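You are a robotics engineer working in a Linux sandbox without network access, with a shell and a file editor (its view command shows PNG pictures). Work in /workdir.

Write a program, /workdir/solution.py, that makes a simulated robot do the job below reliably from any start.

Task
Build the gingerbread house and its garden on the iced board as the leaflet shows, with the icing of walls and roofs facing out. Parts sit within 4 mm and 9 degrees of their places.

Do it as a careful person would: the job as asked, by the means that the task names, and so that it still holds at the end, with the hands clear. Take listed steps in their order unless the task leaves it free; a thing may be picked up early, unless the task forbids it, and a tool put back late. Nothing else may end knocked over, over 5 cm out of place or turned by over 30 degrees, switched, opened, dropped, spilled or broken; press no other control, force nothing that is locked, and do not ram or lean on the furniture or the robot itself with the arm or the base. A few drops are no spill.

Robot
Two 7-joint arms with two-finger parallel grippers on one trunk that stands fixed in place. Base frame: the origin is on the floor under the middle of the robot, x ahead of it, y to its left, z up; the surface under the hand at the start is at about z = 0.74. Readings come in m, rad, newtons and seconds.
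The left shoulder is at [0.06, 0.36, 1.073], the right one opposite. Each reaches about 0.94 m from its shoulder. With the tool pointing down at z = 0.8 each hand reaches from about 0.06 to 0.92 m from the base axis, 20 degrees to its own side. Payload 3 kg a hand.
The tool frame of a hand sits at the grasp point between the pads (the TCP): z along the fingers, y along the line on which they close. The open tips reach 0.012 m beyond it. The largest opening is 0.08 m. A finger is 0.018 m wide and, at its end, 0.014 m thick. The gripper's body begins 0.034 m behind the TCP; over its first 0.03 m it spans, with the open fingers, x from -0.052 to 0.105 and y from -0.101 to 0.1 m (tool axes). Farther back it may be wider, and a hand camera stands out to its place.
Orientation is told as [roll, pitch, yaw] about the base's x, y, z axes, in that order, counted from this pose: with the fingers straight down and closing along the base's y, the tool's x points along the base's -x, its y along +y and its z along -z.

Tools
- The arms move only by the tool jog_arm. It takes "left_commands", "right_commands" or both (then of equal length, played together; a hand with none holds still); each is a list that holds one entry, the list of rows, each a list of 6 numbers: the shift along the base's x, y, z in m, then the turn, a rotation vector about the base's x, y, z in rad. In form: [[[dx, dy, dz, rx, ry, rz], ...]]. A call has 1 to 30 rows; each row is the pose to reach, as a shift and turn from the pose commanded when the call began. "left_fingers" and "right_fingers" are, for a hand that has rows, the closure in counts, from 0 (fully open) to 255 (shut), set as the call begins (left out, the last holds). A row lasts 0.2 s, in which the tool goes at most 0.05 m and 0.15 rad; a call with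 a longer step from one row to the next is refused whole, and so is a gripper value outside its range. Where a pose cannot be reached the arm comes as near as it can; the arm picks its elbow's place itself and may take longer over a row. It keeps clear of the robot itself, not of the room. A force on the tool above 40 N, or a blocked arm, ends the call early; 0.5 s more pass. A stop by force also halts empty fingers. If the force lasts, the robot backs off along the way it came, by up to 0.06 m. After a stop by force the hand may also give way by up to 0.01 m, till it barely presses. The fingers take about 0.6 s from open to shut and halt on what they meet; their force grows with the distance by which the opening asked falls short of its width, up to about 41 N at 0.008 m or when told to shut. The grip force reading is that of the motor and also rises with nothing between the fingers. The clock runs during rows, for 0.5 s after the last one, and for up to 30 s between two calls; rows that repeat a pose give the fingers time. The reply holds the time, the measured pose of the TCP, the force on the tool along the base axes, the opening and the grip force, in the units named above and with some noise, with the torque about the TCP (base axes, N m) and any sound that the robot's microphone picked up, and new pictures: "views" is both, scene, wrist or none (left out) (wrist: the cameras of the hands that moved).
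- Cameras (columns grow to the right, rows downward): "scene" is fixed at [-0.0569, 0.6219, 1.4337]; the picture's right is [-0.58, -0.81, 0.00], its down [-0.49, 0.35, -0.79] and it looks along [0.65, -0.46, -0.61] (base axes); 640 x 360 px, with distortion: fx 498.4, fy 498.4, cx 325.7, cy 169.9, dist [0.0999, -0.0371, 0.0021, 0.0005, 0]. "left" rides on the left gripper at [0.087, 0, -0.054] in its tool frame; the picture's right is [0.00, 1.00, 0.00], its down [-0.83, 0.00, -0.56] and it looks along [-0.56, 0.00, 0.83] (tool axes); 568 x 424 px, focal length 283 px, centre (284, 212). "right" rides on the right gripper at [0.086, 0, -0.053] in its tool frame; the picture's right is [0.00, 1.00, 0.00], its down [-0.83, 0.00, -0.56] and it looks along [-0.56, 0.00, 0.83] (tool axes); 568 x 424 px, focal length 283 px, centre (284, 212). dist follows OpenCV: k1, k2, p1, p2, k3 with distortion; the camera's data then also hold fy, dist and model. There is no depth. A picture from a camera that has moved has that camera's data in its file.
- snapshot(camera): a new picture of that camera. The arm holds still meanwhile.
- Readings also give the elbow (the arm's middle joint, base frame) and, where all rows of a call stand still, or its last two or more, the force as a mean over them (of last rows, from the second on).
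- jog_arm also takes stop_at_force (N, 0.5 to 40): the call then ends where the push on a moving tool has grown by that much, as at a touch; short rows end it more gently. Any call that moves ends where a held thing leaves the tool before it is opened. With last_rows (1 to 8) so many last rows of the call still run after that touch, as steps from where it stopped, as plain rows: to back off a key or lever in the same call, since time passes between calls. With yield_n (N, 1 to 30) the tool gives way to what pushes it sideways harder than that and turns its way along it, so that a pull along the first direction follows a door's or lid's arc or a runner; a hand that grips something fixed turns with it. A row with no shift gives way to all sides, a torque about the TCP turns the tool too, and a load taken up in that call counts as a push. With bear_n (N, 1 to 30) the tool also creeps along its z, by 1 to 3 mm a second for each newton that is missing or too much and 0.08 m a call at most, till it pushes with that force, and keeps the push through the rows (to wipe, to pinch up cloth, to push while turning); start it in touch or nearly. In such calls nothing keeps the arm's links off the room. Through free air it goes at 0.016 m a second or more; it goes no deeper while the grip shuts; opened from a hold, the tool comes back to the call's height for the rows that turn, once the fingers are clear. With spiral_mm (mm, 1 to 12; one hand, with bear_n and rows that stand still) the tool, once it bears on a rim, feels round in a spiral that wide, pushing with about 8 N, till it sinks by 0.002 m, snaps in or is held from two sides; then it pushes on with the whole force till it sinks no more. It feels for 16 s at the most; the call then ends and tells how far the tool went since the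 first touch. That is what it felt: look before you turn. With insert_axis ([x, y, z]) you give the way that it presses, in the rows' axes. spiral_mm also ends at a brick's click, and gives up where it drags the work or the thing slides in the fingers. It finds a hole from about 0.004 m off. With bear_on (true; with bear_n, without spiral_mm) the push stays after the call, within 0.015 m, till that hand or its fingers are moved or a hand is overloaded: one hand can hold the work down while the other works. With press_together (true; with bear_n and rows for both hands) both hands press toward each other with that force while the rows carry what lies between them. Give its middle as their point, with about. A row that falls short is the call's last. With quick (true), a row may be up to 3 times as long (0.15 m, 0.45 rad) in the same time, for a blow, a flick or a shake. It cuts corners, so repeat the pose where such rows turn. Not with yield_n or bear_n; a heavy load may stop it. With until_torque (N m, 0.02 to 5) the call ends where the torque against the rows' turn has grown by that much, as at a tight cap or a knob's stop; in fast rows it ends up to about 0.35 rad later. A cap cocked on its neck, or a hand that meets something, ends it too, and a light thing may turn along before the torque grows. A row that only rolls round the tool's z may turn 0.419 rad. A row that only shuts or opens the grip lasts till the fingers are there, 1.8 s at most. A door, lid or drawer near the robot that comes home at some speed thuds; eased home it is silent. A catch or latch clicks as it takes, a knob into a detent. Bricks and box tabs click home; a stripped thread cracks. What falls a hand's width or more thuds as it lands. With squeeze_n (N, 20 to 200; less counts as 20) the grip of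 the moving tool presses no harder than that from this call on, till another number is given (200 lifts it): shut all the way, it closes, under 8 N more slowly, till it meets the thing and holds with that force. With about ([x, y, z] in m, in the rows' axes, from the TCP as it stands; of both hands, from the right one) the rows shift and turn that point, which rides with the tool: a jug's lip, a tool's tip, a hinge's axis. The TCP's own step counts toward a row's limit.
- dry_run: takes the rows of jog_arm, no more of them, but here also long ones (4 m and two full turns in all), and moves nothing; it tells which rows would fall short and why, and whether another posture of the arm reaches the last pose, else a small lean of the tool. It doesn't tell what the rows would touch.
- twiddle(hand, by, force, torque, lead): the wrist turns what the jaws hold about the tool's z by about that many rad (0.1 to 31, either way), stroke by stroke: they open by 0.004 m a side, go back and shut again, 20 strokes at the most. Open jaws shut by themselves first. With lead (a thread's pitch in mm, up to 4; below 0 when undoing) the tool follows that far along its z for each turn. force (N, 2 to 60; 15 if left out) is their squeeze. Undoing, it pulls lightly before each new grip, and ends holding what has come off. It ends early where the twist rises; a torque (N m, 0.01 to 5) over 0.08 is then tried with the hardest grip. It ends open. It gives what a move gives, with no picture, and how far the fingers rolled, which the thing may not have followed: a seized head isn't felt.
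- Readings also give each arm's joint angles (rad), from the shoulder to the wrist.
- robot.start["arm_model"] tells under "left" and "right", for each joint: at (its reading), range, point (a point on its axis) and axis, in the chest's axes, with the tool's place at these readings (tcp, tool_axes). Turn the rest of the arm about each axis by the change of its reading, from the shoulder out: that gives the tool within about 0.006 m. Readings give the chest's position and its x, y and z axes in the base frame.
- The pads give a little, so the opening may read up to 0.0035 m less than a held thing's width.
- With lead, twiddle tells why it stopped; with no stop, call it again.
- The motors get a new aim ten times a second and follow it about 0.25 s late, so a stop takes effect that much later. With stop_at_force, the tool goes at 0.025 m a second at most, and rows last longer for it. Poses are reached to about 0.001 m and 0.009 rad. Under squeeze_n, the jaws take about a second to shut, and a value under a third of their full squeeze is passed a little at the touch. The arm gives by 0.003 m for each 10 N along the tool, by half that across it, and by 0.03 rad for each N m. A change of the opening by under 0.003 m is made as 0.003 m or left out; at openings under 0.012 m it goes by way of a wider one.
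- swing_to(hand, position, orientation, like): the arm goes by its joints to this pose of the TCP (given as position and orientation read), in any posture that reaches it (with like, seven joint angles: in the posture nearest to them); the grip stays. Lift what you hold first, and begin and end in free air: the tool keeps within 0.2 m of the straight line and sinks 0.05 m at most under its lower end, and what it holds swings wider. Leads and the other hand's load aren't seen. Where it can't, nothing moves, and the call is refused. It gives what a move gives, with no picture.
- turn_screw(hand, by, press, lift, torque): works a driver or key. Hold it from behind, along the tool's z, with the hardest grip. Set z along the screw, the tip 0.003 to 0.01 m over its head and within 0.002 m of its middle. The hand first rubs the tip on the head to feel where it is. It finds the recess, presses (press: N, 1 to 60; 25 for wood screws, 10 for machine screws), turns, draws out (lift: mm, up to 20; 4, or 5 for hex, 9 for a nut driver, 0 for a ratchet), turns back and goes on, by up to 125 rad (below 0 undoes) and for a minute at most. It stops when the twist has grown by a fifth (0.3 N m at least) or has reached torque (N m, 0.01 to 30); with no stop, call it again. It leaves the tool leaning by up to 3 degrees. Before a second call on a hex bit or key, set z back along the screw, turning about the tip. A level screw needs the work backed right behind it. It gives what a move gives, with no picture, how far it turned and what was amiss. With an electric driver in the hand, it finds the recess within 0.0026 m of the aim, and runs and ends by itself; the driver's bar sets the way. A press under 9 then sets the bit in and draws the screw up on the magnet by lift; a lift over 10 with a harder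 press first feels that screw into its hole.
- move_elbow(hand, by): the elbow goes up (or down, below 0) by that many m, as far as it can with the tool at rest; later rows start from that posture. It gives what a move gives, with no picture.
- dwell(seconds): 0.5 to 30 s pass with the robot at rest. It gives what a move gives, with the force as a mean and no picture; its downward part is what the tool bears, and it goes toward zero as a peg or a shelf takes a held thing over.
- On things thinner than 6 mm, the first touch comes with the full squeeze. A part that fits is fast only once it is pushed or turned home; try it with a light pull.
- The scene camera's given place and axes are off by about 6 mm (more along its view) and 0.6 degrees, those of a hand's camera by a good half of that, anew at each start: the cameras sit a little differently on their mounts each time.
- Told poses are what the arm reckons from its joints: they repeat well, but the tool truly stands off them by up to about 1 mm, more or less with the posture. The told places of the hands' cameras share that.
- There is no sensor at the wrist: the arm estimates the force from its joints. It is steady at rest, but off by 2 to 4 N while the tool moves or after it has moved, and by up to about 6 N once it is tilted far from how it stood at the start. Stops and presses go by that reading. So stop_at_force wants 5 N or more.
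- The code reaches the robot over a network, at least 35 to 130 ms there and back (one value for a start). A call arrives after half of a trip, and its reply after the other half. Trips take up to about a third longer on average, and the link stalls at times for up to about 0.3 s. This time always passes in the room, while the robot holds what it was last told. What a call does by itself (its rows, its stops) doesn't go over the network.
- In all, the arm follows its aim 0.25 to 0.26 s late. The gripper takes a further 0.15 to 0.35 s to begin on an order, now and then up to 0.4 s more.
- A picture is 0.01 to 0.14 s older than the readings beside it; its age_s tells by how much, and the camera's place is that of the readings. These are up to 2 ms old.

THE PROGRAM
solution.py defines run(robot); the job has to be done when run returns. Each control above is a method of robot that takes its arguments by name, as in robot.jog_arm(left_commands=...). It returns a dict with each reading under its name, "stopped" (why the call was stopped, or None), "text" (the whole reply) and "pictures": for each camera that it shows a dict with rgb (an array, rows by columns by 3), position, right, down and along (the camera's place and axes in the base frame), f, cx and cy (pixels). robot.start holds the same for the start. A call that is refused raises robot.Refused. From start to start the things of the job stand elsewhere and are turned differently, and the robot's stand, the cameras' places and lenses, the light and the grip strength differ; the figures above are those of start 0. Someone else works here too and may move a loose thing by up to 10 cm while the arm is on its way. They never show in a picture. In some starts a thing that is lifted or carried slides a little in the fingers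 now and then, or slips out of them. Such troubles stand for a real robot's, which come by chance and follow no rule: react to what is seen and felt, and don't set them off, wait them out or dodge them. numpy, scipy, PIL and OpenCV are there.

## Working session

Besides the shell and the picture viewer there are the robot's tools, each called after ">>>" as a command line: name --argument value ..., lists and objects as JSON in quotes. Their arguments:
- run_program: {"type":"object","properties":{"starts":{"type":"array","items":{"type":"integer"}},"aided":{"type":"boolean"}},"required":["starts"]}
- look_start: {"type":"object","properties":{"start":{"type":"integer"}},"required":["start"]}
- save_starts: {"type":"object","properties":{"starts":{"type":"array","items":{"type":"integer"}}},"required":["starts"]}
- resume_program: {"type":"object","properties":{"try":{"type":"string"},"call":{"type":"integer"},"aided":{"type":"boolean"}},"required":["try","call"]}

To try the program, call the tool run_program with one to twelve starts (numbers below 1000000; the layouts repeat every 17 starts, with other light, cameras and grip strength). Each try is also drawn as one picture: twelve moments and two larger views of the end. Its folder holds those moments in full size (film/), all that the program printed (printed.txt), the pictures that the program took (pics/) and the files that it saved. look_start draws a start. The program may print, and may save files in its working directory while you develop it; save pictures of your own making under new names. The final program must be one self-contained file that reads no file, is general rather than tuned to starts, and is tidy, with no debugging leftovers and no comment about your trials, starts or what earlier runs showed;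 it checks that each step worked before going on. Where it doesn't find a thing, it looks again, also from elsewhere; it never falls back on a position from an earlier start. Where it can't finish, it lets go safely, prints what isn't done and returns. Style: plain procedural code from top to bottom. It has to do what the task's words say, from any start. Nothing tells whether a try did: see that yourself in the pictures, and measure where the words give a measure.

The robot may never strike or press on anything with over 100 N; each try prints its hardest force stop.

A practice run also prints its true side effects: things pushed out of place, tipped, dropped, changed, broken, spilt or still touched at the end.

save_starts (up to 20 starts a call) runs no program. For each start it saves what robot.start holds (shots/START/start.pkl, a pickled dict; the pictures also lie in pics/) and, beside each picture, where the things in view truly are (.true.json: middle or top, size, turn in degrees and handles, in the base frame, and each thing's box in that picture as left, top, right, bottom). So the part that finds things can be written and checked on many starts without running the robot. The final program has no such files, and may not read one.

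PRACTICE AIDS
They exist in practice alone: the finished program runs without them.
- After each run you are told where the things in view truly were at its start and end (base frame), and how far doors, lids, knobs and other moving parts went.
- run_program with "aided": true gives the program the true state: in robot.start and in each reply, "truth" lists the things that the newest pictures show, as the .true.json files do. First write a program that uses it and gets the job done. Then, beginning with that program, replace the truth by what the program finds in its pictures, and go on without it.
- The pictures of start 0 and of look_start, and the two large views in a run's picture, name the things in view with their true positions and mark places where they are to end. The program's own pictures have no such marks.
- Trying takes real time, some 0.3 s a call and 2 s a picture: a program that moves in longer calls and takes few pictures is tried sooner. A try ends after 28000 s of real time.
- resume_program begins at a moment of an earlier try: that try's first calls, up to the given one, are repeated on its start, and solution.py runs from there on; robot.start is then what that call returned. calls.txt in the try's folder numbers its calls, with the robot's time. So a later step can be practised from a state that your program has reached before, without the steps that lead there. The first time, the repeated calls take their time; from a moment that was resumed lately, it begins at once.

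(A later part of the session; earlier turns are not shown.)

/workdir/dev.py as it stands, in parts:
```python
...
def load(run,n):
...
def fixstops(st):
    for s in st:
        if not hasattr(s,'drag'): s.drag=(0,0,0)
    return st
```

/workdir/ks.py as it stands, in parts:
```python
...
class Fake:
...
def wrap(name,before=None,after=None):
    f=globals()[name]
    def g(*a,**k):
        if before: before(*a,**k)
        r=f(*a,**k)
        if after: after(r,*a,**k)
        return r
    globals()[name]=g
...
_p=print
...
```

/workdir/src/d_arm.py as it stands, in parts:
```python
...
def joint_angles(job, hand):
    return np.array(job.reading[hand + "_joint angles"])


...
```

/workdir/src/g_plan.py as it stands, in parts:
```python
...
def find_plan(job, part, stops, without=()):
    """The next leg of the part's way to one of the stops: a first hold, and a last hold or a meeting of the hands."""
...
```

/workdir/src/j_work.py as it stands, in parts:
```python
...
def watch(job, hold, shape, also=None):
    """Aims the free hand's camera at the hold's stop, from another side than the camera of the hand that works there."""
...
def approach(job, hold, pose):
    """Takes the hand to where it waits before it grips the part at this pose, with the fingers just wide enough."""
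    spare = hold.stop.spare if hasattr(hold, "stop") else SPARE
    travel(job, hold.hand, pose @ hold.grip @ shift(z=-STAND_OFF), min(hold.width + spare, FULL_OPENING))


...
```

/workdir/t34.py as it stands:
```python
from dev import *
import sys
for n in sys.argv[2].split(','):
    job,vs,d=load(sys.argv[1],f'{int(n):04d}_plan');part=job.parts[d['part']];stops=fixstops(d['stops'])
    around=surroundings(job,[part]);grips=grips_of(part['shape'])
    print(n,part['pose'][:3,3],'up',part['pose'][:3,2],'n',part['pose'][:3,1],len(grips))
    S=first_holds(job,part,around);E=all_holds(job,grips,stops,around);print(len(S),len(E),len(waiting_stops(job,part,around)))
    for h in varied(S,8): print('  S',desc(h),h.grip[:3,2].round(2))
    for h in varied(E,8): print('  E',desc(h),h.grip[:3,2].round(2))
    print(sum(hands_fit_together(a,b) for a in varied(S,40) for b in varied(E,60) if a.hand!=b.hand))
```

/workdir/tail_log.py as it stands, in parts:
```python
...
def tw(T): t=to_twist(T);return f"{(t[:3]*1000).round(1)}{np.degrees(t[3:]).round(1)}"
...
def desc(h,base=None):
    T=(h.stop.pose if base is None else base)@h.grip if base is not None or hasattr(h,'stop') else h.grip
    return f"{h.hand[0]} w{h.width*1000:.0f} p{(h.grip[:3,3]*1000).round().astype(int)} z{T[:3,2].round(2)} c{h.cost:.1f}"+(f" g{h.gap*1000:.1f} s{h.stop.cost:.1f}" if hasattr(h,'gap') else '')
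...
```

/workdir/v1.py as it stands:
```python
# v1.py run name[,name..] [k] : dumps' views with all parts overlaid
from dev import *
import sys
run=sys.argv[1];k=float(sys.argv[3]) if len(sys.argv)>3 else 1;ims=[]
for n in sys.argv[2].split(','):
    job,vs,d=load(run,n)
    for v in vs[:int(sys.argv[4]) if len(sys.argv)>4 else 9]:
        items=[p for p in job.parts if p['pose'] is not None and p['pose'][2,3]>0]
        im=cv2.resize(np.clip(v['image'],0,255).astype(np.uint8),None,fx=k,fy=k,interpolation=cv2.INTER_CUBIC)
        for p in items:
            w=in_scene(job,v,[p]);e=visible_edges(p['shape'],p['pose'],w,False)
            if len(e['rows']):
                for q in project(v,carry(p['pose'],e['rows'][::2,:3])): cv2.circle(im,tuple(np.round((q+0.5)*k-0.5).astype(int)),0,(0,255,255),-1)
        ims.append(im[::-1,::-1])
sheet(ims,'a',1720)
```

```bash
cd /workdir && export OMP_NUM_THREADS=1 OPENBLAS_NUM_THREADS=1; python t34.py 019_start134 717,801; grep -n -B7 -A3 "STOP.*force" runs/019_start134/log.txt | grep -v "try without" | sed -E 's/\[ +/[/g; s/ +\]/]/g; s/  +/ /g' | cut -c1-200 | tail -42; grep -n "def settled" -A22 src/*.py | cut -d- -f3-
```

```text
717 [0.6   0.391 0.748] up [-0.852 -0.523 -0.   ] n [-0. -0.  1.] 480
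44 40 40
  S l w17 p[ 0 -5  8] z[ 0.  0. -1.] c1.3 g2.5 s0.0 [-0.  1. -0.]
  S l w17 p[0 5 8] z[ 0.  0. -1.] c1.3 g2.5 s0.0 [ 0. -1.  0.]
  S l w17 p[0 5 8] z[ 0.  0. -1.] c1.3 g2.5 s0.0 [ 0. -1.  0.]
  S l w17 p[ 0 -5  8] z[ 0.  0. -1.] c1.3 g2.5 s0.0 [-0.  1. -0.]
  S l w17 p[ 0 -7 16] z[-0.43 -0.26 -0.87] c1.6 g1.7 s0.0 [0.   0.87 0.5 ]
  S l w17 p[ 0  7 16] z[-0.43 -0.26 -0.87] c1.6 g1.7 s0.0 [ 0.   -0.87  0.5 ]
  S l w17 p[ 0  7 14] z[ 0.6   0.37 -0.71] c2.6 g1.8 s0.0 [ 0.   -0.71 -0.71]
  S l w17 p[ 0 -7 14] z[ 0.6   0.37 -0.71] c2.6 g1.8 s0.0 [-0.    0.71 -0.71]
  E l w17 p[ 0 -2 21] z[ 0.41  0.29 -0.87] c1.9 g4.2 s0.5 [ 0.   -0.5  -0.87]
  E l w17 p[ 0  2 21] z[ 0.41  0.29 -0.87] c1.9 g4.2 s0.5 [-0.    0.5  -0.87]
  E l w17 p[ 0 -2 21] z[ 0.7   0.51 -0.5 ] c2.1 g4.8 s0.5 [-0.    0.87 -0.5 ]
  E l w17 p[ 0  2 21] z[ 0.7   0.51 -0.5 ] c2.1 g4.8 s0.5 [ 0.   -0.87 -0.5 ]
  E l w17 p[ 0  0 19] z[ 0.  0. -1.] c2.1 g5.0 s0.5 [ 0. -0. -1.]
  E l w17 p[ 0  0 19] z[ 0.  0. -1.] c2.1 g5.0 s0.5 [ 0. -0. -1.]
  E l w17 p[ 0 -2 21] z[ 0.41  0.29 -0.87] c2.7 g4.2 s0.5 [ 0.   -0.5  -0.87]
  E l w17 p[ 0  2 21] z[ 0.41  0.29 -0.87] c2.7 g4.2 s0.5 [-0.    0.5  -0.87]
  E r w17 p[ 0  0 19] z[ 0.  0. -1.] c1.1 g5.0 s0.5 [ 0. -0. -1.]
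  E r w17 p[ 0  0 19] z[ 0.  0. -1.] c1.1 g5.0 s0.5 [ 0. -0. -1.]
  E r w17 p[ 0  2 21] z[ 0.48 -0.15 -0.87] c1.7 g4.2 s0.5 [-0.    0.5  -0.87]
  E r w17 p[ 0 -2 21] z[ 0.48 -0.15 -0.87] c1.7 g4.2 s0.5 [ 0.   -0.5  -0.87]
0
801 [0.593 0.393 0.748] up [ 0.362 -0.932  0.   ] n [0. 0. 1.] 480
52 40 40
  S l w17 p[ 0  7 12] z[-0.18  0.47 -0.87] c1.7 g1.7 s0.0 [ 0.   -0.87 -0.5 ]
  S l w17 p[ 0 -7 12] z[-0.18  0.47 -0.87] c1.7 g1.7 s0.0 [-0.    0.87 -0.5 ]
  S l w17 p[ 0 -5  8] z[ 0. -0. -1.] c1.8 g2.5 s0.0 [-0.  1. -0.]
  S l w17 p[0 5 8] z[ 0. -0. -1.] c1.8 g2.5 s0.0 [ 0. -1.  0.]
  S l w17 p[ 0 -6 18] z[ 0.09 -0.24 -0.97] c1.9 g2.1 s0.0 [0.   0.97 0.26]
  S l w17 p[ 0  6 18] z[ 0.09 -0.24 -0.97] c1.9 g2.1 s0.0 [ 0.   -0.97  0.26]
  S l w17 p[ 0 -7 16] z[ 0.18 -0.47 -0.87] c1.9 g1.7 s0.0 [0.   0.87 0.5 ]
  S l w17 p[ 0  7 16] z[ 0.18 -0.47 -0.87] c1.9 g1.7 s0.0 [ 0.   -0.87  0.5 ]
  E l w17 p[ 0 -2 21] z[ 0.41  0.29 -0.87] c1.9 g4.2 s0.5 [ 0.   -0.5  -0.87]
  E l w17 p[ 0  2 21] z[ 0.41  0.29 -0.87] c1.9 g4.2 s0.5 [-0.    0.5  -0.87]
  E l w17 p[ 0 -2 21] z[ 0.7   0.51 -0.5 ] c2.1 g4.8 s0.5 [-0.    0.87 -0.5 ]
  E l w17 p[ 0  2 21] z[ 0.7   0.51 -0.5 ] c2.1 g4.8 s0.5 [ 0.   -0.87 -0.5 ]
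  E l w17 p[ 0  0 19] z[ 0.  0. -1.] c2.1 g5.0 s0.5 [ 0. -0. -1.]
  E l w17 p[ 0  0 19] z[ 0.  0. -1.] c2.1 g5.0 s0.5 [ 0. -0. -1.]
  E l w17 p[ 0 -2 21] z[ 0.41  0.29 -0.87] c2.7 g4.2 s0.5 [ 0.   -0.5  -0.87]
  E l w17 p[ 0  2 21] z[ 0.41  0.29 -0.87] c2.7 g4.2 s0.5 [-0.    0.5  -0.87]
  E r w17 p[ 0  0 19] z[ 0.  0. -1.] c1.1 g5.0 s0.5 [ 0. -0. -1.]
  E r w17 p[ 0  0 19] z[ 0.  0. -1.] c1.1 g5.0 s0.5 [ 0. -0. -1.]
  E r w17 p[ 0  2 21] z[ 0.48 -0.15 -0.87] c1.7 g4.2 s0.5 [-0.    0.5  -0.87]
  E r w17 p[ 0 -2 21] z[ 0.48 -0.15 -0.87] c1.7 g4.2 s0.5 [ 0.   -0.5  -0.87]
0
68-[273 525s] held s0.72 n405 stay/5 ch [0. -0.3 -0.1][0.1 -0.1 0.1] goal [-0. -0.5 11.5][-0. 0.2 0.1] TRUE[0.4 5. 4.5] yaw90.0 tilt45
69-[276 529s] held s0.78 n276 MOVED from 0.61/2 ch [0.8 -0.9 0.2][-0.6 -0.1 0.4] goal [1. -1.4 1.3][-0.6 0.1 0.5] TRUE[0.5 6.1 4.9] yaw90.0 tilt45
70-[280 534s] PLACED roof s0.89 n351 MOVED from 0.54/2 [1. 0.7 0.3][-0.3 0.3 -0.1] TRUE[0.3 5. 4.8] yaw90.0 tilt45
71-[280 534s] STEP right roof
72-[280 534s] PLAN roof 0s r w22 p[0 -16 31] z[0. -0. -1.] c0.6 g8.0 s0.0 > r w22 p[0 -16 31] z[0. 0.71 -0.71] c0.9 g8.0 s0.0 GOAL
73-[286 550s] watch [688.2 183.8 978.1][67.8 117.5 -29.6]
74-[287 551s] grip s0.98 c1.0 n291 stay/1 [-0.8 -0.4 0.5][0.1 -0.1 0.1] TRUE[0.2 0.1 -0.] yaw16.0 tilt0
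75:[290 556s] STOP right stopped in row 1 (right hand): the force on the tool passed its limit F [0.9, -1.3, 0.4] at [0.6084, -0.1627, 0.7594]
76:[291 558s] STOP right stopped in row 1 (right hand): the force on the tool passed its limit F [0.2, -0.9, -1.6] at [0.6081, -0.1627, 0.7594]
77-[291 559s] opening 0.0196 F [0.2, -0.9, -1.6]
78-[296 568s] held s0.81 n409 stay/2 ch [0.4 -0. -0.2][0.2 -0. 0.] goal [0.5 -0.2 27.2][0.3 -0.2 0.2] TRUE[0.8 -6.1 3.8] yaw-90.0 tilt45
79-[300 572s] held s0.85 n427 stay/2 ch [-0.2 0.5 0.][-0. 0.1 -0.] goal [0.6 0.3 10.9][0.2 -0.1 0.2] TRUE[0.8 -6.5 4.1] yaw-90.0 tilt45
--
110-[393 724s] STEP short fir foot
111-[393 724s] PLAN short fir foot 2s r w6 p[11 0 33] z[-0. 0.5 -0.87] c0.3 g8.0 s0.0 > r w6 p[11 0 33] z[0. 0.5 -0.87] c0.5 g8.0 s0.0 GOAL
112-[401 744s] watch [489.1 65.5 890.1][118. 37.1 73.7]
113-[402 745s] grip s0.78 c1.0 n115 MOVED from 0.64/2 [0.2 -0.9 0.1][-0.4 0. -0.1] TRUE[-0.4 0.6 -0.2] yaw-90.0 tilt0
114-[406 752s] opening 0.0065 F [1.3, 0.8, -0.1]
115-[413 760s] held s0.93 n331 stay/1 ch [-0.1 0.2 0.][-0. 0.1 0.1] goal [-0.8 0.1 28.1][-0.1 0.2 -0.2] TRUE[0. 0. -0.3] yaw-90.0 tilt1
116-[416 764s] held s0.90 n298 stay/1 ch [-0.1 0.1 -0.][0. 0.1 -0.] goal [0.9 -0. 10.4][-0.1 0.2 -0.2] TRUE[-0.7 1.1 0.4] yaw-90.0 tilt1
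117:[417 764s] STOP right stopped in row 7 (right hand): the force on the tool changed by as muc F [2.3, 0.1, -1.3] at [0.7597, -0.0178, 0.7947]
118-[420 768s] held s0.91 n306 stay/1 ch [0.1 0.1 -0.][0. 0. -0.] goal [0.4 0.1 7.7][0.2 0.2 -0.1] TRUE[-0.1 0.1 0.1] yaw-90.0 tilt1
119-[424 772s] held s0.91 n297 stay/1 ch [0.2 0.1 0.][0. 0. -0.] goal [0.9 0.1 10.5][-0.3 0. -0.1] TRUE[-0.5 1. 0.3] yaw-90.0 tilt1
120:[425 772s] STOP right stopped in row 7 (right hand): the force on the tool changed by as muc F [0.7, 0.1, -0.8] at [0.7602, -0.0176, 0.7947]
121-[428 776s] held s0.90 n299 stay/1 ch [-0. -0.1 -0.][0. -0. -0.] goal [1. 0.3 7.7][-0.1 0. -0.] TRUE[0.3 0.9 0.1] yaw-90.0 tilt1
122-[432 780s] held s0.91 n334 stay/1 ch [0. -0.1 0.][0. 0. -0.1] goal [-1.6 -0.4 11.1][-0.1 0. -0.2] TRUE[-0.1 0.5 -0.3] yaw-90.0 tilt1
123:[433 780s] STOP right stopped in row 6 (right hand): the force on the tool changed by as muc F [1.1, 0.3, -1.5] at [0.7584, -0.0177, 0.7945]
124-[436 784s] held s0.91 n306 stay/1 ch [-0.1 0.1 0.1][0.1 -0. 0.] goal [-0.9 0.1 7.9][-0. 0. -0.1] TRUE[0.2 0. -0.1] yaw-90.0 tilt1
125-[440 788s] held s0.91 n300 stay/1 ch [0.1 0. -0.1][-0. 0.1 -0.] goal [-0.1 -0.5 10.8][-0.1 0.5 -0.2] TRUE[0.2 0.6 -0.] yaw-90.0 tilt1
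126-[443 791s] held s0.92 n284 stay/1 ch [-0.4 0.1 0.1][0. 0. 0.1] goal [-0.5 -1. 0.8][-0.1 0.5 -0.1] TRUE[-0.4 0.1 -0.1] yaw-90.0 tilt1
--
146-[504 907s] STEP left red gumdrop
147-[504 907s] PLAN red gumdrop 8s l w17 p[0 0 15] z[-0. -0. -1.] c0.4 g4.5 s0.0 > l w17 p[0 0 15] z[-0. -0. -1.] c0.5 g4.5 s0.0 REST
148-[511 933s] watch [405.5 -357.9 900.8][103.9 113.2 88.4]
149-[512 934s] grip s0.85 c1.0 n88 MOVED from 0.56/2 [-1.1 0.4 0.2][-0.1 0.1 -0.] TRUE[0.8 0.7 -0.1] yaw-60.0 tilt0
150-[516 941s] opening 0.016 F [0.5, -0.2, 1.7]
151-[523 954s] held s0.74 n103 MOVED from 0.59/4 ch [0.5 0.1 0.1][-1.1 4.5 -0.1] goal [0.9 0.1 20.][-1.4 4.4 0.] TRUE[0.4 0.5 -0.7] yaw-70.0 tilt0
152-[527 958s] held s0.79 n106 stay/2 ch [0. 0.1 0.][-0. -0. 0.] goal [0.2 0.3 3.][-0.1 0.3 0.] TRUE[-0.2 0.4 -0.9] yaw-70.0 tilt4
153:[528 958s] STOP left stopped in row 3 (left hand): the force on the tool changed by as much F [0.3, -0.5, 0.5] at [0.585, -0.1712, 0.7559]
154-[531 962s] held s0.76 n108 stay/2 ch [0. -0.1 0.1][0. 0. -0.] goal [0.3 0.4 1.8][-0.1 0.3 -0.] TRUE[-0.4 0.4 -0.6] yaw-70.0 tilt4
155-[535 967s] PLACED red gumdrop s0.89 n175 MOVED from 0.72/2 [0.8 1. 0.][-0. 0. -0.] TRUE[0.2 -0.2 0.1] yaw-70.0 tilt0
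156-[535 967s] STEP left red gumdrop
src/f_search.py:165:def settled(job, shape, pose):
    """The pose of a resting part, set level and onto the floor under it where it is nearly so."""
    middle = carry(pose, shape["middle"])
    axis = np.abs(pose[2, :3]).argmax()
    level = turn(*np.cross(pose[:3, axis] * np.sign(pose[2, axis]), UP))
    level = shift(*middle) @ level @ shift(*-middle) @ pose
    if np.linalg.norm(carry(level, shape["corners"]) - carry(pose, shape["corners"]), axis=1).max() > 2.5 * MM:
        return pose
    floors = job.table + np.array([0, BOARD_HEIGHT - SLOT_DEPTH, BOARD_HEIGHT] + [RACK_FLOOR] * shape["plate"])
    fall = min(floors - lowest_corner(shape, level[None])[0], key=abs)
    return shifted(level, fall * UP * (abs(fall) < 2 * MM))


def intrusion(job, shape, pose, without):
    """The share of the shape's skin that would lie inside the table or inside other things."""
    skin, middle = carry(pose, shape["skin"][::2]), carry(pose, shape["middle"])
    inside = skin[:, 2] < job.table - 2.5 * MM
    for thing in standing_things(job):
        reach = shape["radius"] + thing["shape"]["radius"]
        if not among(thing, without) and np.linalg.norm(middle_of(thing) - middle) < reach:
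            inside |= distance_from(thing["shape"], thing["pose"], skin) < -2 * MM
    return inside.mean()
```

```bash
cd /workdir && grep "passed its limit" runs/019*/log.txt | cut -c1-190; awk '/STEP rear gable/{c++} /STEP front gable/{c=0} c>=1' runs/019_start126/log.txt | grep -v "END\|try without\|watch" | sed -E 's/\[ +/[/g; s/ +\]/]/g; s/  +/ /g; s/stopped in row ([0-9]+).*F /r\1 F/' | cut -c1-170 | awk 'NR<22 || NR>44'; awk '/STEP short fir tip/{c++} /STEP left red/{c=0} c>=1' runs/019_start128/log.txt | sed -E 's/\[ +/[/g; s/ +\]/]/g; s/  +/ /g' | cut -c1-170 | head -12
```

```text
runs/019_start134/log.txt:[261 505s]   STOP left stopped in row 8 (left hand): the force on the tool passed its limit a F [-0.2, -1.2, 0.6] at [0.6059, 0.3751, 0.7609]
runs/019_start134/log.txt:[290 556s]   STOP right stopped in row 1 (right hand): the force on the tool passed its limit  F [0.9, -1.3, 0.4] at [0.6084, -0.1627, 0.7594]
runs/019_start134/log.txt:[291 558s]   STOP right stopped in row 1 (right hand): the force on the tool passed its limit  F [0.2, -0.9, -1.6] at [0.6081, -0.1627, 0.7594]
[128 234s] STEP rear gable
[128 234s] PLAN window gable 3s r w6 p[-1 0 84] z[0.08 0.26 -0.96] c0.8 g8.0 s0.6 > r w6 p[-1 0 84] z[-0. -0.26 -0.97] c0.8 g8.0 s0.0 REST
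[136 257s] grip s0.93 c1.0 n139 stay/1 [-0.1 -0.2 0.2][-0. 0.2 -0.1] TRUE[-0.1 -0.2 1.3] yaw-90.0 tilt0
[140 265s] opening 0.0059 F [-0.9, -0.5, 3.1]
[148 280s] held s0.94 n355 stay/1 ch [-0.1 -0.3 0.4][-0.1 -0.1 0.] goal [0.5 0.4 28.7][0.1 -0.3 -0.1] TRUE[0.6 -0.6 0.8] yaw90.0 tilt0
[152 284s] held s0.93 n279 stay/1 ch [-0.3 0.2 0.][-0. -0. -0.1] goal [0.3 0.3 11.5][0.1 -0.4 -0.2] TRUE[0.8 -0.5 1.] yaw90.0 tilt0
[156 289s] held s0.92 n233 stay/1 ch [0. -0. -0.][-0.1 0.1 0.1] goal [-0.6 -0.1 0.6][0. 0. 0.] TRUE[0.4 -0.1 0.8] yaw90.0 tilt0
[160 294s] PLACED window gable s0.94 n393 stay/1 [-0.8 -0.4 0.][-0. 0. -0.] TRUE[0.6 0. 1.5] yaw90.0 tilt0
[160 294s] STEP rear gable
[160 294s] PLAN window gable 2s l w6 p[8 0 84] z[0.13 -0.5 -0.86] c1.4 g8.0 s1.1 > l w6 p[8 0 84] z[0. -0.5 -0.87] c1.6 g8.0 s0.0 GOAL
[166 309s] grip s0.90 c1.0 n130 stay/1 [0.1 0. 0.][-0. 0.1 0.] TRUE[0.5 -0. 1.4] yaw90.0 tilt0
[170 318s] opening 0.0056 F [-1.2, 0.6, 1.4]
[176 327s] held s0.84 n104 MOVED from 0.58/2 ch [0.2 -5.7 -2.][-0.8 -0. -0.1] goal [0.4 -4.8 84.1][-0.4 -0.2 -0.2] TRUE[-0.3 3.9 3.5] yaw90.0 tilt0
[180 331s] held s0.76 n78 stay/2 ch [0.2 -0. -0.][-0. 0. -0.] goal [-0.1 0.2 69.2][-0.1 0.1 0.1] TRUE[0.1 4.4 3.2] yaw90.0 tilt1
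[181 331s] STOP left r25 F[-2.1, 1.1, 2.3] at [0.8034, 0.113, 0.8773]
[184 339s] held s0.71 n44 stay/2 ch [-0.4 0. -0.1][-0. 0. 0.1] goal [-0.2 0.1 30.2][-0.1 0.1 0.1] TRUE[0.1 4.4 3.3] yaw90.0 tilt0
[188 344s] held s0.79 n81 stay/2 ch [0.2 -0. -0.1][-0. -0. -0.] goal [-1. 0.3 68.8][-0.1 0.1 0.1] TRUE[0. 4.2 3.6] yaw90.0 tilt0
[189 344s] STOP left r24 F[-2.4, 1.5, 2.3] at [0.8018, 0.1131, 0.8771]
[192 351s] held s0.81 n57 stay/2 ch [0.2 0. -0.1][-0. -0. -0.] goal [-1.1 -0.1 29.3][-0.1 0. 0.1] TRUE[0.1 4.6 4.1] yaw90.0 tilt0
[196 356s] held s0.80 n93 stay/2 ch [0.2 -0.1 -0.][-0. -0.1 0.] goal [0.7 0.2 69.4][-0.1 -0. 0.1] TRUE[0.4 4.2 4.] yaw90.0 tilt0
[197 356s] STOP left r25 F[-1.2, 0.6, 0.7] at [0.8045, 0.1131, 0.8767]
[273 465s] STOP left r25 F[-2.2, -0.4, 3.7] at [0.8027, 0.1137, 0.8763]
[276 473s] held s0.76 n54 MOVED from 0.66/4 ch [0.1 -1.7 3.4][-1.6 -0. 0.1] goal [-1.1 -2.4 30.7][-1.7 0. 0.1] TRUE[0.1 5.3 3.4] yaw90.0 tilt2
[281 479s] held s0.76 n78 stay/2 ch [-0. -0.1 0.1][-0. -0.1 -0.] goal [-1.9 -0.2 69.1][-0. -0. 0.2] TRUE[-0. 4.7 3.4] yaw90.0 tilt0
[282 479s] STOP left r24 F[-1.1, 0.0, 1.1] at [0.8015, 0.1135, 0.8763]
[285 487s] held s0.75 n48 MOVED from 0.64/3 ch [0.6 -2. 0.8][-1.3 -0.1 -0.1] goal [-2.1 -1.8 31.1][-1.4 -0.2 -0.1] TRUE[0.2 5. 2.8] yaw90.0 tilt0
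[290 493s] held s0.83 n99 stay/2 ch [-0.5 0. -0.][-0. 0.1 0.1] goal [1.7 0.4 69.6][0.4 0.1 -0.1] TRUE[0.2 5.5 2.] yaw90.0 tilt1
[292 494s] STOP left r25 F[-1.4, 0.1, 1.4] at [0.805, 0.1144, 0.8755]
[295 502s] held s0.70 n64 MOVED from 0.57/5 ch [-0.1 6.8 -2.8][3.8 0. -0.1] goal [1. 7.4 27.8][4.3 0.2 -0.2] TRUE[-0.1 2.5 7.4] yaw90.0 tilt2
[300 507s] held s0.59 n75 stay/5 ch [-0.4 -0.1 -0.1][-0. 0.2 0.1] goal [-0.2 1.8 69.8][-0.4 -0.1 -0.2] TRUE[0.3 2.4 4.8] yaw90.0 tilt3
[302 508s] STOP left r25 F[-1.5, 1.4, 1.2] at [0.8032, 0.1155, 0.8767]
[305 516s] held s0.70 n39 stay/5 ch [0.1 -0.1 -0.][-0. 0. -0.] goal [0.1 1.9 29.1][-0.4 -0. -0.2] TRUE[-0. 3.2 5.5] yaw90.0 tilt2
[310 522s] held s0.83 n91 MOVED from 0.65/5 ch [0.2 -2.5 -0.9][-1.5 -0.1 -0.1] goal [0.1 -4.1 67.9][-1.4 -0.4 0.1] TRUE[0.2 3.3 6.] yaw90.0 tilt2
[314 525s] held s0.77 n76 stay/2 ch [-0. 0.1 0.][0. -0.1 0.] goal [-0. -1.5 68.8][-0. -0.1 0.2] TRUE[0.1 4.1 5.7] yaw90.0 tilt1
[315 525s] STOP left r25 F[-1.9, 2.4, 2.1] at [0.8029, 0.1111, 0.8758]
[318 534s] held s0.64 n40 stay/5 ch [0.1 0. 0.][0. 0. -0.] goal [0.1 -2.4 27.3][-0.1 -0.1 0.1] TRUE[-0.1 3.9 6.1] yaw90.0 tilt1
[319 536s] TROUBLE the window gable does not go in s0.64 n40
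[341 574s] REVIEW side wall [-0.1 0.8 0.3][12.7 -0.2 0.1] s0.94
[341 574s] NEAR [0.8 0.1 0.76] 1s missing [] 0
[341 574s] STEP right wall
[341 574s] PLAN window gable 0s l w6 p[13 0 88] z[-0.42 -0. -0.91] c0.0 > l w6 p[13 0 88] z[0.01 -0.42 -0.91] c0.1 g6.8 s0.0 GOAL
[348 587s] held s0.87 n337 MOVED from 0.49/2 ch [0.2 3.1 5.1][-0.9 0. 0.3] goal [0.1 3.6 33.1][-0.9 -0.2 0.5] TRUE[0.3 -0.5 0.7] yaw91.0 tilt1
[352 591s] held s0.93 n280 stay/1 ch [-0.2 -0.1 0.2][-0. 0.2 0.] goal [-0.3 0.8 10.9][0.3 -0.1 -0.1] TRUE[-0.4 -0.6 1.7] yaw90.0 tilt1
[355 595s] held s0.88 n263 stay/1 ch [-0.1 0.1 -0.1][0.1 0. -0.1] goal [-0.7 -0. 0.6][0.3 -0.1 -0.1] TRUE[-0.1 0.2 0.9] yaw90.0 tilt0
[359 600s] PLACED window gable s0.97 n237 stay/1 [-0.2 -0.3 0.][0. 0. -0.1] TRUE[-0.6 0.2 1.5] yaw90.0 tilt0
[359 600s] STEP right wall
[359 600s] PLAN side wall 3s l w6 p[0 0 61] z[0. -0. -1.] c0.3 g8.0 s0.3 > l w6 p[0 0 61] z[0. 0. -1.] c0.3 g8.0 s0.0 GOAL
[368 626s] grip s0.97 c1.0 n237 stay/1 [0.2 -0. -0.][0.1 -0. 0.1] TRUE[0.3 -0.1 1.6] yaw0.0 tilt13
[372 635s] opening 0.0056 F [-2.2, 0.4, 1.5]
[377 640s] held s0.77 n404 stay/2 ch [0.1 0.1 0.1][-0.1 -0. 0.] goal [-0.4 0.9 28.1][-0.1 0.1 -0.2] TRUE[0.5 -0.2 -0.2] yaw0.0 tilt0
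[380 643s] held s0.81 n400 stay/2 ch [-0.3 -0.1 -0.1][0. 0.1 0.] goal [-0.7 -0.5 10.9][-0.1 0.2 -0.2] TRUE[-0.2 0.2 0.] yaw0.0 tilt0
[383 646s] held s0.75 n307 stay/2 ch [-0.2 -0. -0.2][-0.1 0.1 -0.1] goal [-0.3 0.8 0.9][-0.1 0.3 -0.2] TRUE[0.3 -0.2 0.1] yaw0.0 tilt0
[387 651s] PLACED side wall s0.97 n589 stay/1 [-0.3 0.8 -0.][-0. 0. -0.2] TRUE[0.4 -0.1 1.] yaw0.0 tilt0
[387 651s] STEP rear gable
[387 651s] PLAN window gable 2s l w6 p[0 0 83] z[-0. 0. -1.] c0.0 g8.0 s0.0 > l w6 p[0 0 83] z[0. 0. -1.] c0.1 g8.0 s0.0 GOAL
[393 668s] grip s0.96 c1.0 n163 stay/1 [-0.1 0. 0.1][0. 0. 0.1] TRUE[-0.6 0.2 1.4] yaw90.0 tilt0
[397 675s] opening 0.0056 F [-1.3, -2.6, 0.2]
[403 683s] held s0.93 n427 stay/1 ch [0.1 0.2 -0.][0.1 -0.1 -0.] goal [0.7 0.3 87.3][0.3 -0.3 0.1] TRUE[-0.3 -0.6 1.3] yaw90.0 tilt0
[407 687s] held s0.92 n387 stay/1 ch [0.4 0.1 -0.1][0. -0.1 -0.1] goal [0.6 -0.1 69.3][-0. -0.2 -0.] TRUE[0.6 -0.6 1.1] yaw90.0 tilt0
[411 697s] held s0.90 n204 stay/1 ch [0. 0.1 0.1][0.1 -0. -0.1] goal [0.5 0.2 0.6][0. -0.2 -0.1] TRUE[-0.3 -0.8 0.9] yaw90.0 tilt0
[415 702s] PLACED window gable s0.96 n440 stay/1 [0.3 0.1 -0.][-0. 0. -0.] TRUE[-0.2 -0.8 1.5] yaw90.0 tilt0
[519 951s] STEP short fir tip
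[519 951s] PLAN short fir tip 1s r w32 p[0 -2 48] z[0.5 0.01 -0.87] c2.2 g8.0 s0.0 > r w32 p[0 -2 48] z[0. 0.5 -0.87] c2.6 g8.0 s0.0 GOAL
[526 967s] watch [650.9 284.1 1024.3][128.7 34.4 15.7]
[527 968s] grip s0.70 c1.0 n144 MOVED from 0.51/5 [-2. -0.4 -0.1][0.1 0.5 -1.9] TRUE[0.1 0.7 0.1] yaw-90.0 tilt0
[533 979s] TROUBLE the right hand did not get hold of the short fir tip: wrong width s0.70 n144
[566 1050s] REVIEW short fir tip [-0.6 0.6 1.9][0.6 24. 1.] s0.03
[566 1050s] NEAR [0.85 -0.19 0.76] 1s missing [] 0
[566 1050s] STEP short fir tip
[566 1050s] PLAN short fir tip 0s r w41 p[0 -1 29] z[0.35 0.01 -0.94] c1.2 g6.9 s0.0 > r w41 p[0 -1 29] z[0. 0.71 -0.71] c1.6 g7.5 s0.0 GOAL
[572 1062s] watch [651.4 284.4 1024.3][108.6 75.8 -5.]
[573 1063s] grip s0.72 c1.0 n124 stay/5 [-0.2 -0.3 0.][0.1 -0.1 0.] TRUE[-1.5 0.4 -0.8] yaw-90.0 tilt24
[577 1070s] opening 0.0389 F [0.3, 0.1, 4.8]
```

```bash
cd /workdir && export OMP_NUM_THREADS=1 OPENBLAS_NUM_THREADS=1; grep -h -A3 "PLAN.*fir tip" runs/019*/log.txt runs/018*/log.txt runs/014*/log.txt | grep "PLAN\|opening\|TROUBLE" | sed -E 's/\[ +/[/g; s/ +\]/]/g; s/  +/ /g' | cut -c1-75 | paste - - | head -40; grep "watch" runs/019_start126/log.txt | head -5;  python v1.py 019_start126 0176,0180,0184 1; sed -n '/^def tracked_fit/,/^def refit/p;/^def judged_fit/,/^$/p;/^def is_doubtful/,/^$/p' src/f_search.py
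```

```text
[653 1194s] PLAN tall fir tip 2s l w37 p[0 0 64] z[-0. -0. -1.] c1.3 g8.0 s	[665 1224s] opening 0.0348 F [-1.4, -0.2, 2.2]
[702 1298s] PLAN tall fir tip 0s l w48 p[0 -12 42] z[0.55 -0.44 -0.71] c3.8	[715 1324s] opening 0.0449 F [-1.5, 3.5, 1.9]
[733 1359s] PLAN short fir tip 1s r w32 p[0 0 49] z[0. -0. -1.] c1.4 g8.0 s	[745 1384s] opening 0.0294 F [0.1, 0.8, 1.6]
[1077 2398s] PLAN tall fir tip 2s l w6 p[0 0 72] z[-0. -0. -1.] c0.3 g8.0 s	[1087 2422s] opening 0.0059 F [1.1, -0.9, -0.2]
[1229 2676s] PLAN tall fir tip 2s l w37 p[0 0 64] z[0. 0. -1.] c1.2 g8.0 s0	[1241 2706s] opening 0.035 F [-0.6, 0.6, 0.4]
[1259 2737s] PLAN short fir tip 1s r w32 p[0 0 49] z[0. -0. -1.] c1.8 g8.0 	[1270 2759s] opening 0.03 F [0.1, 1.7, 1.0]
[1242 2492s] PLAN tall fir tip 2s l w37 p[0 0 64] z[-0. 0. -1.] c1.2 g8.0 s	[1254 2521s] opening 0.035 F [-0.7, -1.2, 0.5]
[1270 2548s] PLAN short fir tip 1s r w32 p[0 0 49] z[-0. 0. -1.] c1.4 g8.0 	[1281 2570s] opening 0.0298 F [-0.1, -0.3, 3.4]
[674 1139s] PLAN tall fir tip 1s l w37 p[0 0 64] z[0.09 0. -1.] c1.9 g8.0 s	[688 1172s] opening 0.0338 F [-1.9, -1.0, 0.2]
[718 1225s] PLAN short fir tip 1s r w32 p[0 0 49] z[-0. 0. -1.] c2.0 g8.0 s	[729 1247s] opening 0.0298 F [-1.1, -0.3, -0.1]
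[489 895s] PLAN tall fir tip 1s l w37 p[0 0 63] z[0.26 0. -0.97] c1.2 g8.0 	[502 923s] opening 0.0338 F [-3.2, -0.4, -0.9]
[519 951s] PLAN short fir tip 1s r w32 p[0 -2 48] z[0.5 0.01 -0.87] c2.2 g8	[533 979s] TROUBLE the right hand did not get hold of the short fir tip: wr
[566 1050s] PLAN short fir tip 0s r w41 p[0 -1 29] z[0.35 0.01 -0.94] c1.2 	[577 1070s] opening 0.0389 F [0.3, 0.1, 4.8]
[447 796s] PLAN tall fir tip 1s l w37 p[0 0 64] z[0.09 0. -1.] c1.9 g8.0 s0	[460 829s] opening 0.035 F [-0.6, -1.0, 1.0]
[477 859s] PLAN short fir tip 1s r w32 p[0 0 49] z[0. -0. -1.] c2.0 g8.0 s0	[488 881s] opening 0.0301 F [1.3, 0.6, 1.1]
[593 1461s] PLAN tall fir tip 10s l w6 p[0 0 72] z[-0. -0. -1.] c0.0 g8.0 s	[603 1499s] opening 0.0059 F [0.1, -0.5, -0.3]
[700 1677s] PLAN tall fir tip 5s l w37 p[0 0 64] z[-0. -0. -1.] c1.2 g8.0 s	[712 1712s] opening 0.0348 F [-0.5, -2.0, 0.7]
[730 1746s] PLAN short fir tip 3s r w32 p[0 0 49] z[0. -0. -1.] c1.4 g8.0 s	[741 1772s] opening 0.0296 F [1.5, 0.4, 2.5]
[999 2411s] PLAN short fir tip 1s l w32 p[0 -2 48] z[-0.07 0.2 -0.98] c1.4 	[1014 2458s] opening 0.0289 F [-0.1, 0.3, 0.6]
[679 1363s] PLAN tall fir tip 4s l w37 p[0 0 64] z[0. 0. -1.] c1.2 g8.0 s0.	[683 1385s] TROUBLE the right hand cannot make way s0.62 n155
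[698 1416s] PLAN tall fir tip 3s l w37 p[0 1 67] z[-0.26 0. -0.97] c1.4 g8.	[708 1447s] opening 0.0347 F [-1.0, 0.2, 0.7]
[1021 1990s] PLAN tall fir tip 4s l w37 p[0 0 64] z[-0. 0. -1.] c1.2 g8.0 s	[1033 2024s] opening 0.035 F [-0.8, -1.2, -0.2]
[1050 2053s] PLAN short fir tip 3s r w32 p[0 0 45] z[0.26 0. -0.97] c1.6 g8	[1064 2089s] TROUBLE the right hand did not get hold of the short fir tip: 
[1096 2147s] PLAN short fir tip 0s r w32 p[0 0 45] z[-0.16 -0.01 -0.99] c1.	[1108 2178s] opening 0.0304 F [1.6, 0.7, 4.8]
[76 159s]   watch [ 686.1 -139.6  896.5][ -63.3 -121.4  -93.4]
[104 204s]   watch [760.4 328.7 939.8][120.3  -0.1   0.1]
[135 256s]   watch [580.7  65.4 897.3][81.5 74.3  3.3]
[165 308s]   watch [ 523.5 -559.9 1092.2][107.8 107.7  33.3]
[346 585s]   watch [506.6 260.1 900.7][74.2 96.4 67.5]
def judged_fit(shape, pose, views, spread, reaches, credit=0.7, **options):
    """A fit, with how sure it is by edges and colours, and its merit against other fits in the same views."""
    pose, share, evidence = fit_pose(shape, pose, views, spread, reaches, **options)
    score, seen = colour_score(shape, pose[None], views, 600, credit)
    colour = step_up(score[0] / (seen[0] + 0.01), -0.4, 0.3)
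    return SimpleNamespace(pose=pose, sureness=share * colour, colour=colour, views=views, evidence=evidence,
                           merit=share * colour * max(score[0], 0.01) * shape["surface"][:, 6].sum())

def tracked_fit(job, shape, pose, views, spread, about, tries):
    """Fits a part that has most likely stayed at the pose. A fit farther off, by about spread, has to be clearly better."""
    stayed = judged_fit(shape, pose, views, np.minimum(spread, np.repeat([0.25 * MM, 0.003], 3)), (2.5, 2, 2),
                        about=about, creases=True)
    fits = []
    while len(fits) < tries and max(fit.sureness for fit in fits + [stayed]) < (0.88, 0.75, 0.75, 0.75, SURE)[min(len(fits), 4)]:
        start = about @ from_twist(job.random.normal(size=6) * spread * min(len(fits) / 6, 1.5)) @ inverse(about) @ pose
        fits.append(judged_fit(shape, start, views, spread, (9, 7, 5, 4, 3, 2, 2, 2), about=about, creases=True))
    moved = max(fits, key=lambda fit: fit.sureness * fit.merit, default=stayed)
    return moved if moved.sureness > stayed.sureness + 0.08 and moved.merit > stayed.merit else stayed


def is_doubtful(fit):
def is_doubtful(fit):
    """Whether the views speak against a fit. Few edges may stand out where a part is seen against its like."""
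    """Whether the views speak against a fit. Few edges may stand out where a part is seen against its like."""
    return fit.sureness < 0.3 if fit.evidence > 40 else fit.colour < 0.4
    return fit.sureness < 0.3 if fit.evidence > 40 else fit.colour < 0.4



def settled(job, shape, pose):
    """The pose of a resting part, set level and onto the floor under it where it is nearly so."""
    middle = carry(pose, shape["middle"])
    axis = np.abs(pose[2, :3]).argmax()
    level = turn(*np.cross(pose[:3, axis] * np.sign(pose[2, axis]), UP))
    level = shift(*middle) @ level @ shift(*-middle) @ pose
    if np.linalg.norm(carry(level, shape["corners"]) - carry(pose, shape["corners"]), axis=1).max() > 2.5 * MM:
        return pose
    floors = job.table + np.array([0, BOARD_HEIGHT - SLOT_DEPTH, BOARD_HEIGHT] + [RACK_FLOOR] * shape["plate"])
    fall = min(floors - lowest_corner(shape, level[None])[0], key=abs)
    return shifted(level, fall * UP * (abs(fall) < 2 * MM))


def intrusion(job, shape, pose, without):
    """The share of the shape's skin that would lie inside the table or inside other things."""
    skin, middle = carry(pose, shape["skin"][::2]), carry(pose, shape["middle"])
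    inside = skin[:, 2] < job.table - 2.5 * MM
    for thing in standing_things(job):
        reach = shape["radius"] + thing["shape"]["radius"]
        if not among(thing, without) and np.linalg.norm(middle_of(thing) - middle) < reach:
            inside |= distance_from(thing["shape"], thing["pose"], skin) < -2 * MM
    return inside.mean()


def refit(job, shape, pose, views, without=()):
```

View /workdir/pics/a.png

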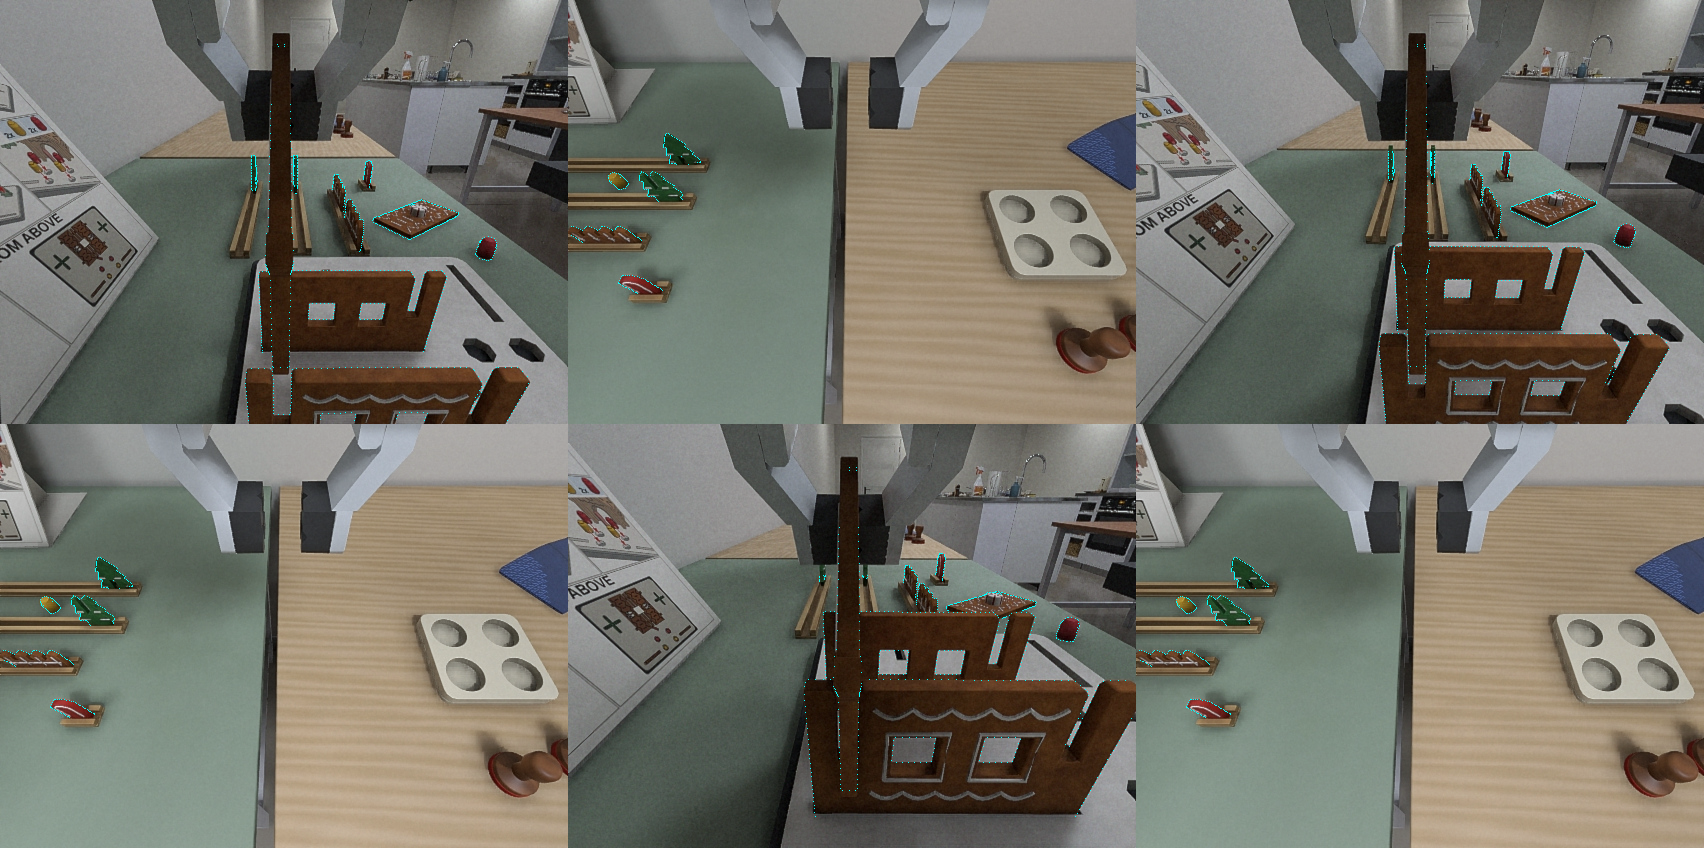

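```bash
cd /workdir && sed -n '/^def cameras_around/,/^def board_guesses/p' src/e_board.py | head -90
```

```text
def cameras_around(target, distances):
    """Camera poses that look at the target, with the heading, dip, roll and distance of each."""
    grid = np.meshgrid(np.arange(-180, 180, 15) * DEG, np.array([20, 30, 42, 55, 70, 85]) * DEG,
                       np.array([0, -40, 40, -90, 90, 180]) * DEG, distances)
    heading, dip, roll, distance = [values.ravel() for values in grid]
    cameras = np.tile(np.eye(4), (len(roll), 1, 1))
    cameras[:, :3, :3] = Rotation.from_euler("ZYZ", np.c_[heading, dip + 90 * DEG, roll + 90 * DEG]).as_matrix()
    cameras[:, :3, 3] = target - cameras[:, :3, 2] * distance[:, None]
    return SimpleNamespace(poses=cameras, along=cameras[:, :3, 2], heading=heading, dip=dip, roll=roll, distance=distance)


def hidden_share(job, camera, points, things):
    view = dict(camera=camera, f=200.0, centre=np.array([80.0, 80.0]), size=np.array([160, 160]))
    return 1 - pixel_index(with_known(view, things), points)[1].mean()


def aim_camera(job, hand, cameras, cost, points=None, blockers=(), keep_off=()):
    """Takes the hand to the least costly of the camera poses that it can reach, and that shows the points."""
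    tools = cameras.poses @ inverse(job.lens[hand] @ job.mount[hand])
    joints, strain = solve_joints(job.arms[hand], tools)
    effort = np.abs(joints - joint_angles(job, hand)).max(1)
    cost = cost + 0.5 * strain + 0.12 * effort + 0.6 * np.maximum(tools[:, 2, 2] + 0.75, 0)
    cost += 0.5 * setbacks_at(job, hand, tools, 0.1)
    around = surroundings(job, other_than=hand)
    boxes = np.concatenate([hand_boxes(0)[:6], hand_boxes(FULL_OPENING)])
    balls = link_balls(job.arms[hand], joints)
    choices = []
    for k in np.argsort(cost)[:np.isfinite(cost).sum()]:
        if len(choices) >= 40 or (len(choices) >= 4 and cost[k] > min(choices)[0]):
            break
        if all(min(boxes_clearance(zone, tools[k], boxes), links_clearance(zone, balls[k])) > 20 * MM
               for zone in (around, *keep_off)):
            hidden = 0 if points is None else hidden_share(job, cameras.poses[k], points, blockers)
            choices.append((cost[k] + 3 * hidden, k))
    return any(try_travel(job, hand, tools[k], FULL_OPENING) for _, k in sorted(choices)[:8])


def look_at(job, hand, target, heading, dip, distance):
    """A view of the target from about that direction and distance, or None if the hand can get nowhere near."""
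    cameras = cameras_around(target, distance * np.array([0.85, 1, 1.2, 1.45]))
    along = np.array([np.cos(heading) * np.cos(dip), np.sin(heading) * np.cos(dip), -np.sin(dip)])
    cost = 3 * np.linalg.norm(cameras.along - along, axis=1) + 2 * np.abs(np.log(cameras.distance / distance))
    return take_view(job, hand) if aim_camera(job, hand, cameras, cost) else None


def spot_board(views, height):
    """The board's rough pose, from the dark lines of its slots and rim, and how well they match (0 to 1)."""
    def dark_lines(gray):
        lines = cv2.morphologyEx(gray, cv2.MORPH_CLOSE, np.ones((7, 7), np.uint8)) - gray
        return cv2.GaussianBlur(np.minimum(lines, 0.6), (0, 0), 1.5), cv2.GaussianBlur(gray, (0, 0), 1.5)

    cell = 2.5 * MM
    ground = np.stack(np.meshgrid(np.arange(0.15, 1.15, cell), np.arange(-0.7, 0.7, cell), height), -1)[:, :, 0]
    maps = []
    for view in views:
        gray = np.log(cv2.GaussianBlur(view["image"].min(2), (0, 0), 0.6) + 20)
        maps.append(dark_lines(sample(gray, project(view, ground))))
    patch = np.stack(np.meshgrid(np.arange(-60, 61) * cell, np.arange(-70, 71) * cell, 0), -1)[:, :, 0]
    best = (-1, None)
    for yaw in np.arange(-180, 180, 6) * DEG:
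        local = carry(turn(z=-yaw), patch)
        icing = distance_from(BOARD, np.eye(4), local - (0, 0, 2 * MM)) < 0
        rim = (np.abs(local[..., :2]) < BOARD["box"][1, :2] + 2 * MM).all(-1)
        model = dark_lines(np.where(icing, 1.2, np.where(rim, 0, 0.7)).astype(np.float32))
        scores = [sum(cv2.matchTemplate(seen, part, cv2.TM_CCOEFF_NORMED) for seen, part in zip(both, model)) / 2
                  for both in maps]
        score = np.sum([cv2.dilate(np.clip(each, 0, 1), np.ones((5, 5), np.uint8)) ** 3 for each in scores], 0)
        row, column = np.unravel_index(cv2.GaussianBlur(score, (0, 0), 1.5).argmax(), score.shape)
        if score[row, column] > best[0]:
            best = (score[row, column], shift(*ground[row + 70, column + 60]) @ turn(z=yaw))
    return best[1], min(best[0] ** (1 / 3), 1)


def white_balance(views, board):
    """Gains for red, green and blue that make the board's icing white."""
    icing = carry(board, BOARD["surface"][BOARD["surface"][:, 2] > -1e-6, :3])
    colours = []
    for view in views:
        index, seen = pixel_index(with_known(view, view["hands"]), icing)
        colours.append(view["picture"]["rgb"][index][seen])
    colours = np.vstack(colours).astype(float) + 1
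    colours = colours[(colours.max(1) < 250) & (colours[:, 1] >= np.percentile(colours[:, 1], 25))]
    return np.median(colours[:, 1:2] / colours, 0) if len(colours) else np.ones(3)


def calibrate(job, views, things, reaches):
    """Fits the hand cameras and the upright things, the board first, to the views. Gives the share of edges found.

    A camera sits off on its mount, an arm stands off its told poses, and it does so a little more in each view."""
    spread = np.array([(0.05, 0.05, 0.05, 0.001, 0.001, 0.05)] + [(0.003, 0.003, 0.001, 0.02, 0.003, 0.03)] * len(things[1:])
```

```bash
cd /workdir && export OMP_NUM_THREADS=1 OPENBLAS_NUM_THREADS=1; grep -h "  watch" runs/019*/log.txt | wc -l; grep "  watch" runs/019*/log.txt | grep " 1[01][0-9][0-9]\.\?[0-9]*\]\[ *10[0-9]\.[0-9]* *1[01][0-9]" | cut -c1-110 | head -20; cat > t42.py <<'E'
exec(open('ks.py').read().split("if __name__")[0])
run,n=sys.argv[1].split(':')
job,vs,d=load(run,f'{int(n):04d}_plan');part=job.parts[d['part']];stops=fixstops(d['stops']);job.robot=Fake(job)
P=find_plan(job,part,stops);_p(desc(P.first),desc(P.last))
approach(job,P.first,P.first.stop.pose)
wrap('try_travel',None,lambda r,job,hand,goal,*a:_p('travel',hand,tw(goal),r))
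wrap('hidden_share',None,lambda r,job,c,*a:_p('  cand',c[:3,3].round(2),round(r,2)))
_p(tw(job.aim['left']),tw(job.aim['right']),joint_angles(job,'right'))
watch(job,P.last,part['shape'],P.first)
E
python t42.py 019_start126:160
```

```text
156
runs/019_start124/log.txt:[426 748s]   watch [ 477.1 -186.  1050.3][103.9 113.5  88.5]
runs/019_start126/log.txt:[165 308s]   watch [ 523.5 -559.9 1092.2][107.8 107.7  33.3]
runs/019_start128/log.txt:[161 311s]   watch [ 523.3 -559.4 1093.4][107.8 107.7  33.2]
runs/019_start128/log.txt:[221 423s]   watch [ 523.3 -559.9 1093.4][107.8 107.7  33.2]
runs/019_start128/log.txt:[755 1430s]   watch [ 523.3 -559.9 1093.4][107.8 107.7  33.2]
l w6 p[ 8  0 84] z[ 0.13 -0.5  -0.86] c1.4 g8.0 s1.1 l w6 p[ 8  0 84] z[ 0.   -0.5  -0.87] c1.6 g8.0 s0.0
[760.8 -97.3 872.8][109.3 104.7 -20.3] [ 610.1 -559.9 1039. ][  0. 180.   0.] [-0.428  0.141  0.083  1.975 -0.014  1.026 -0.339]
```

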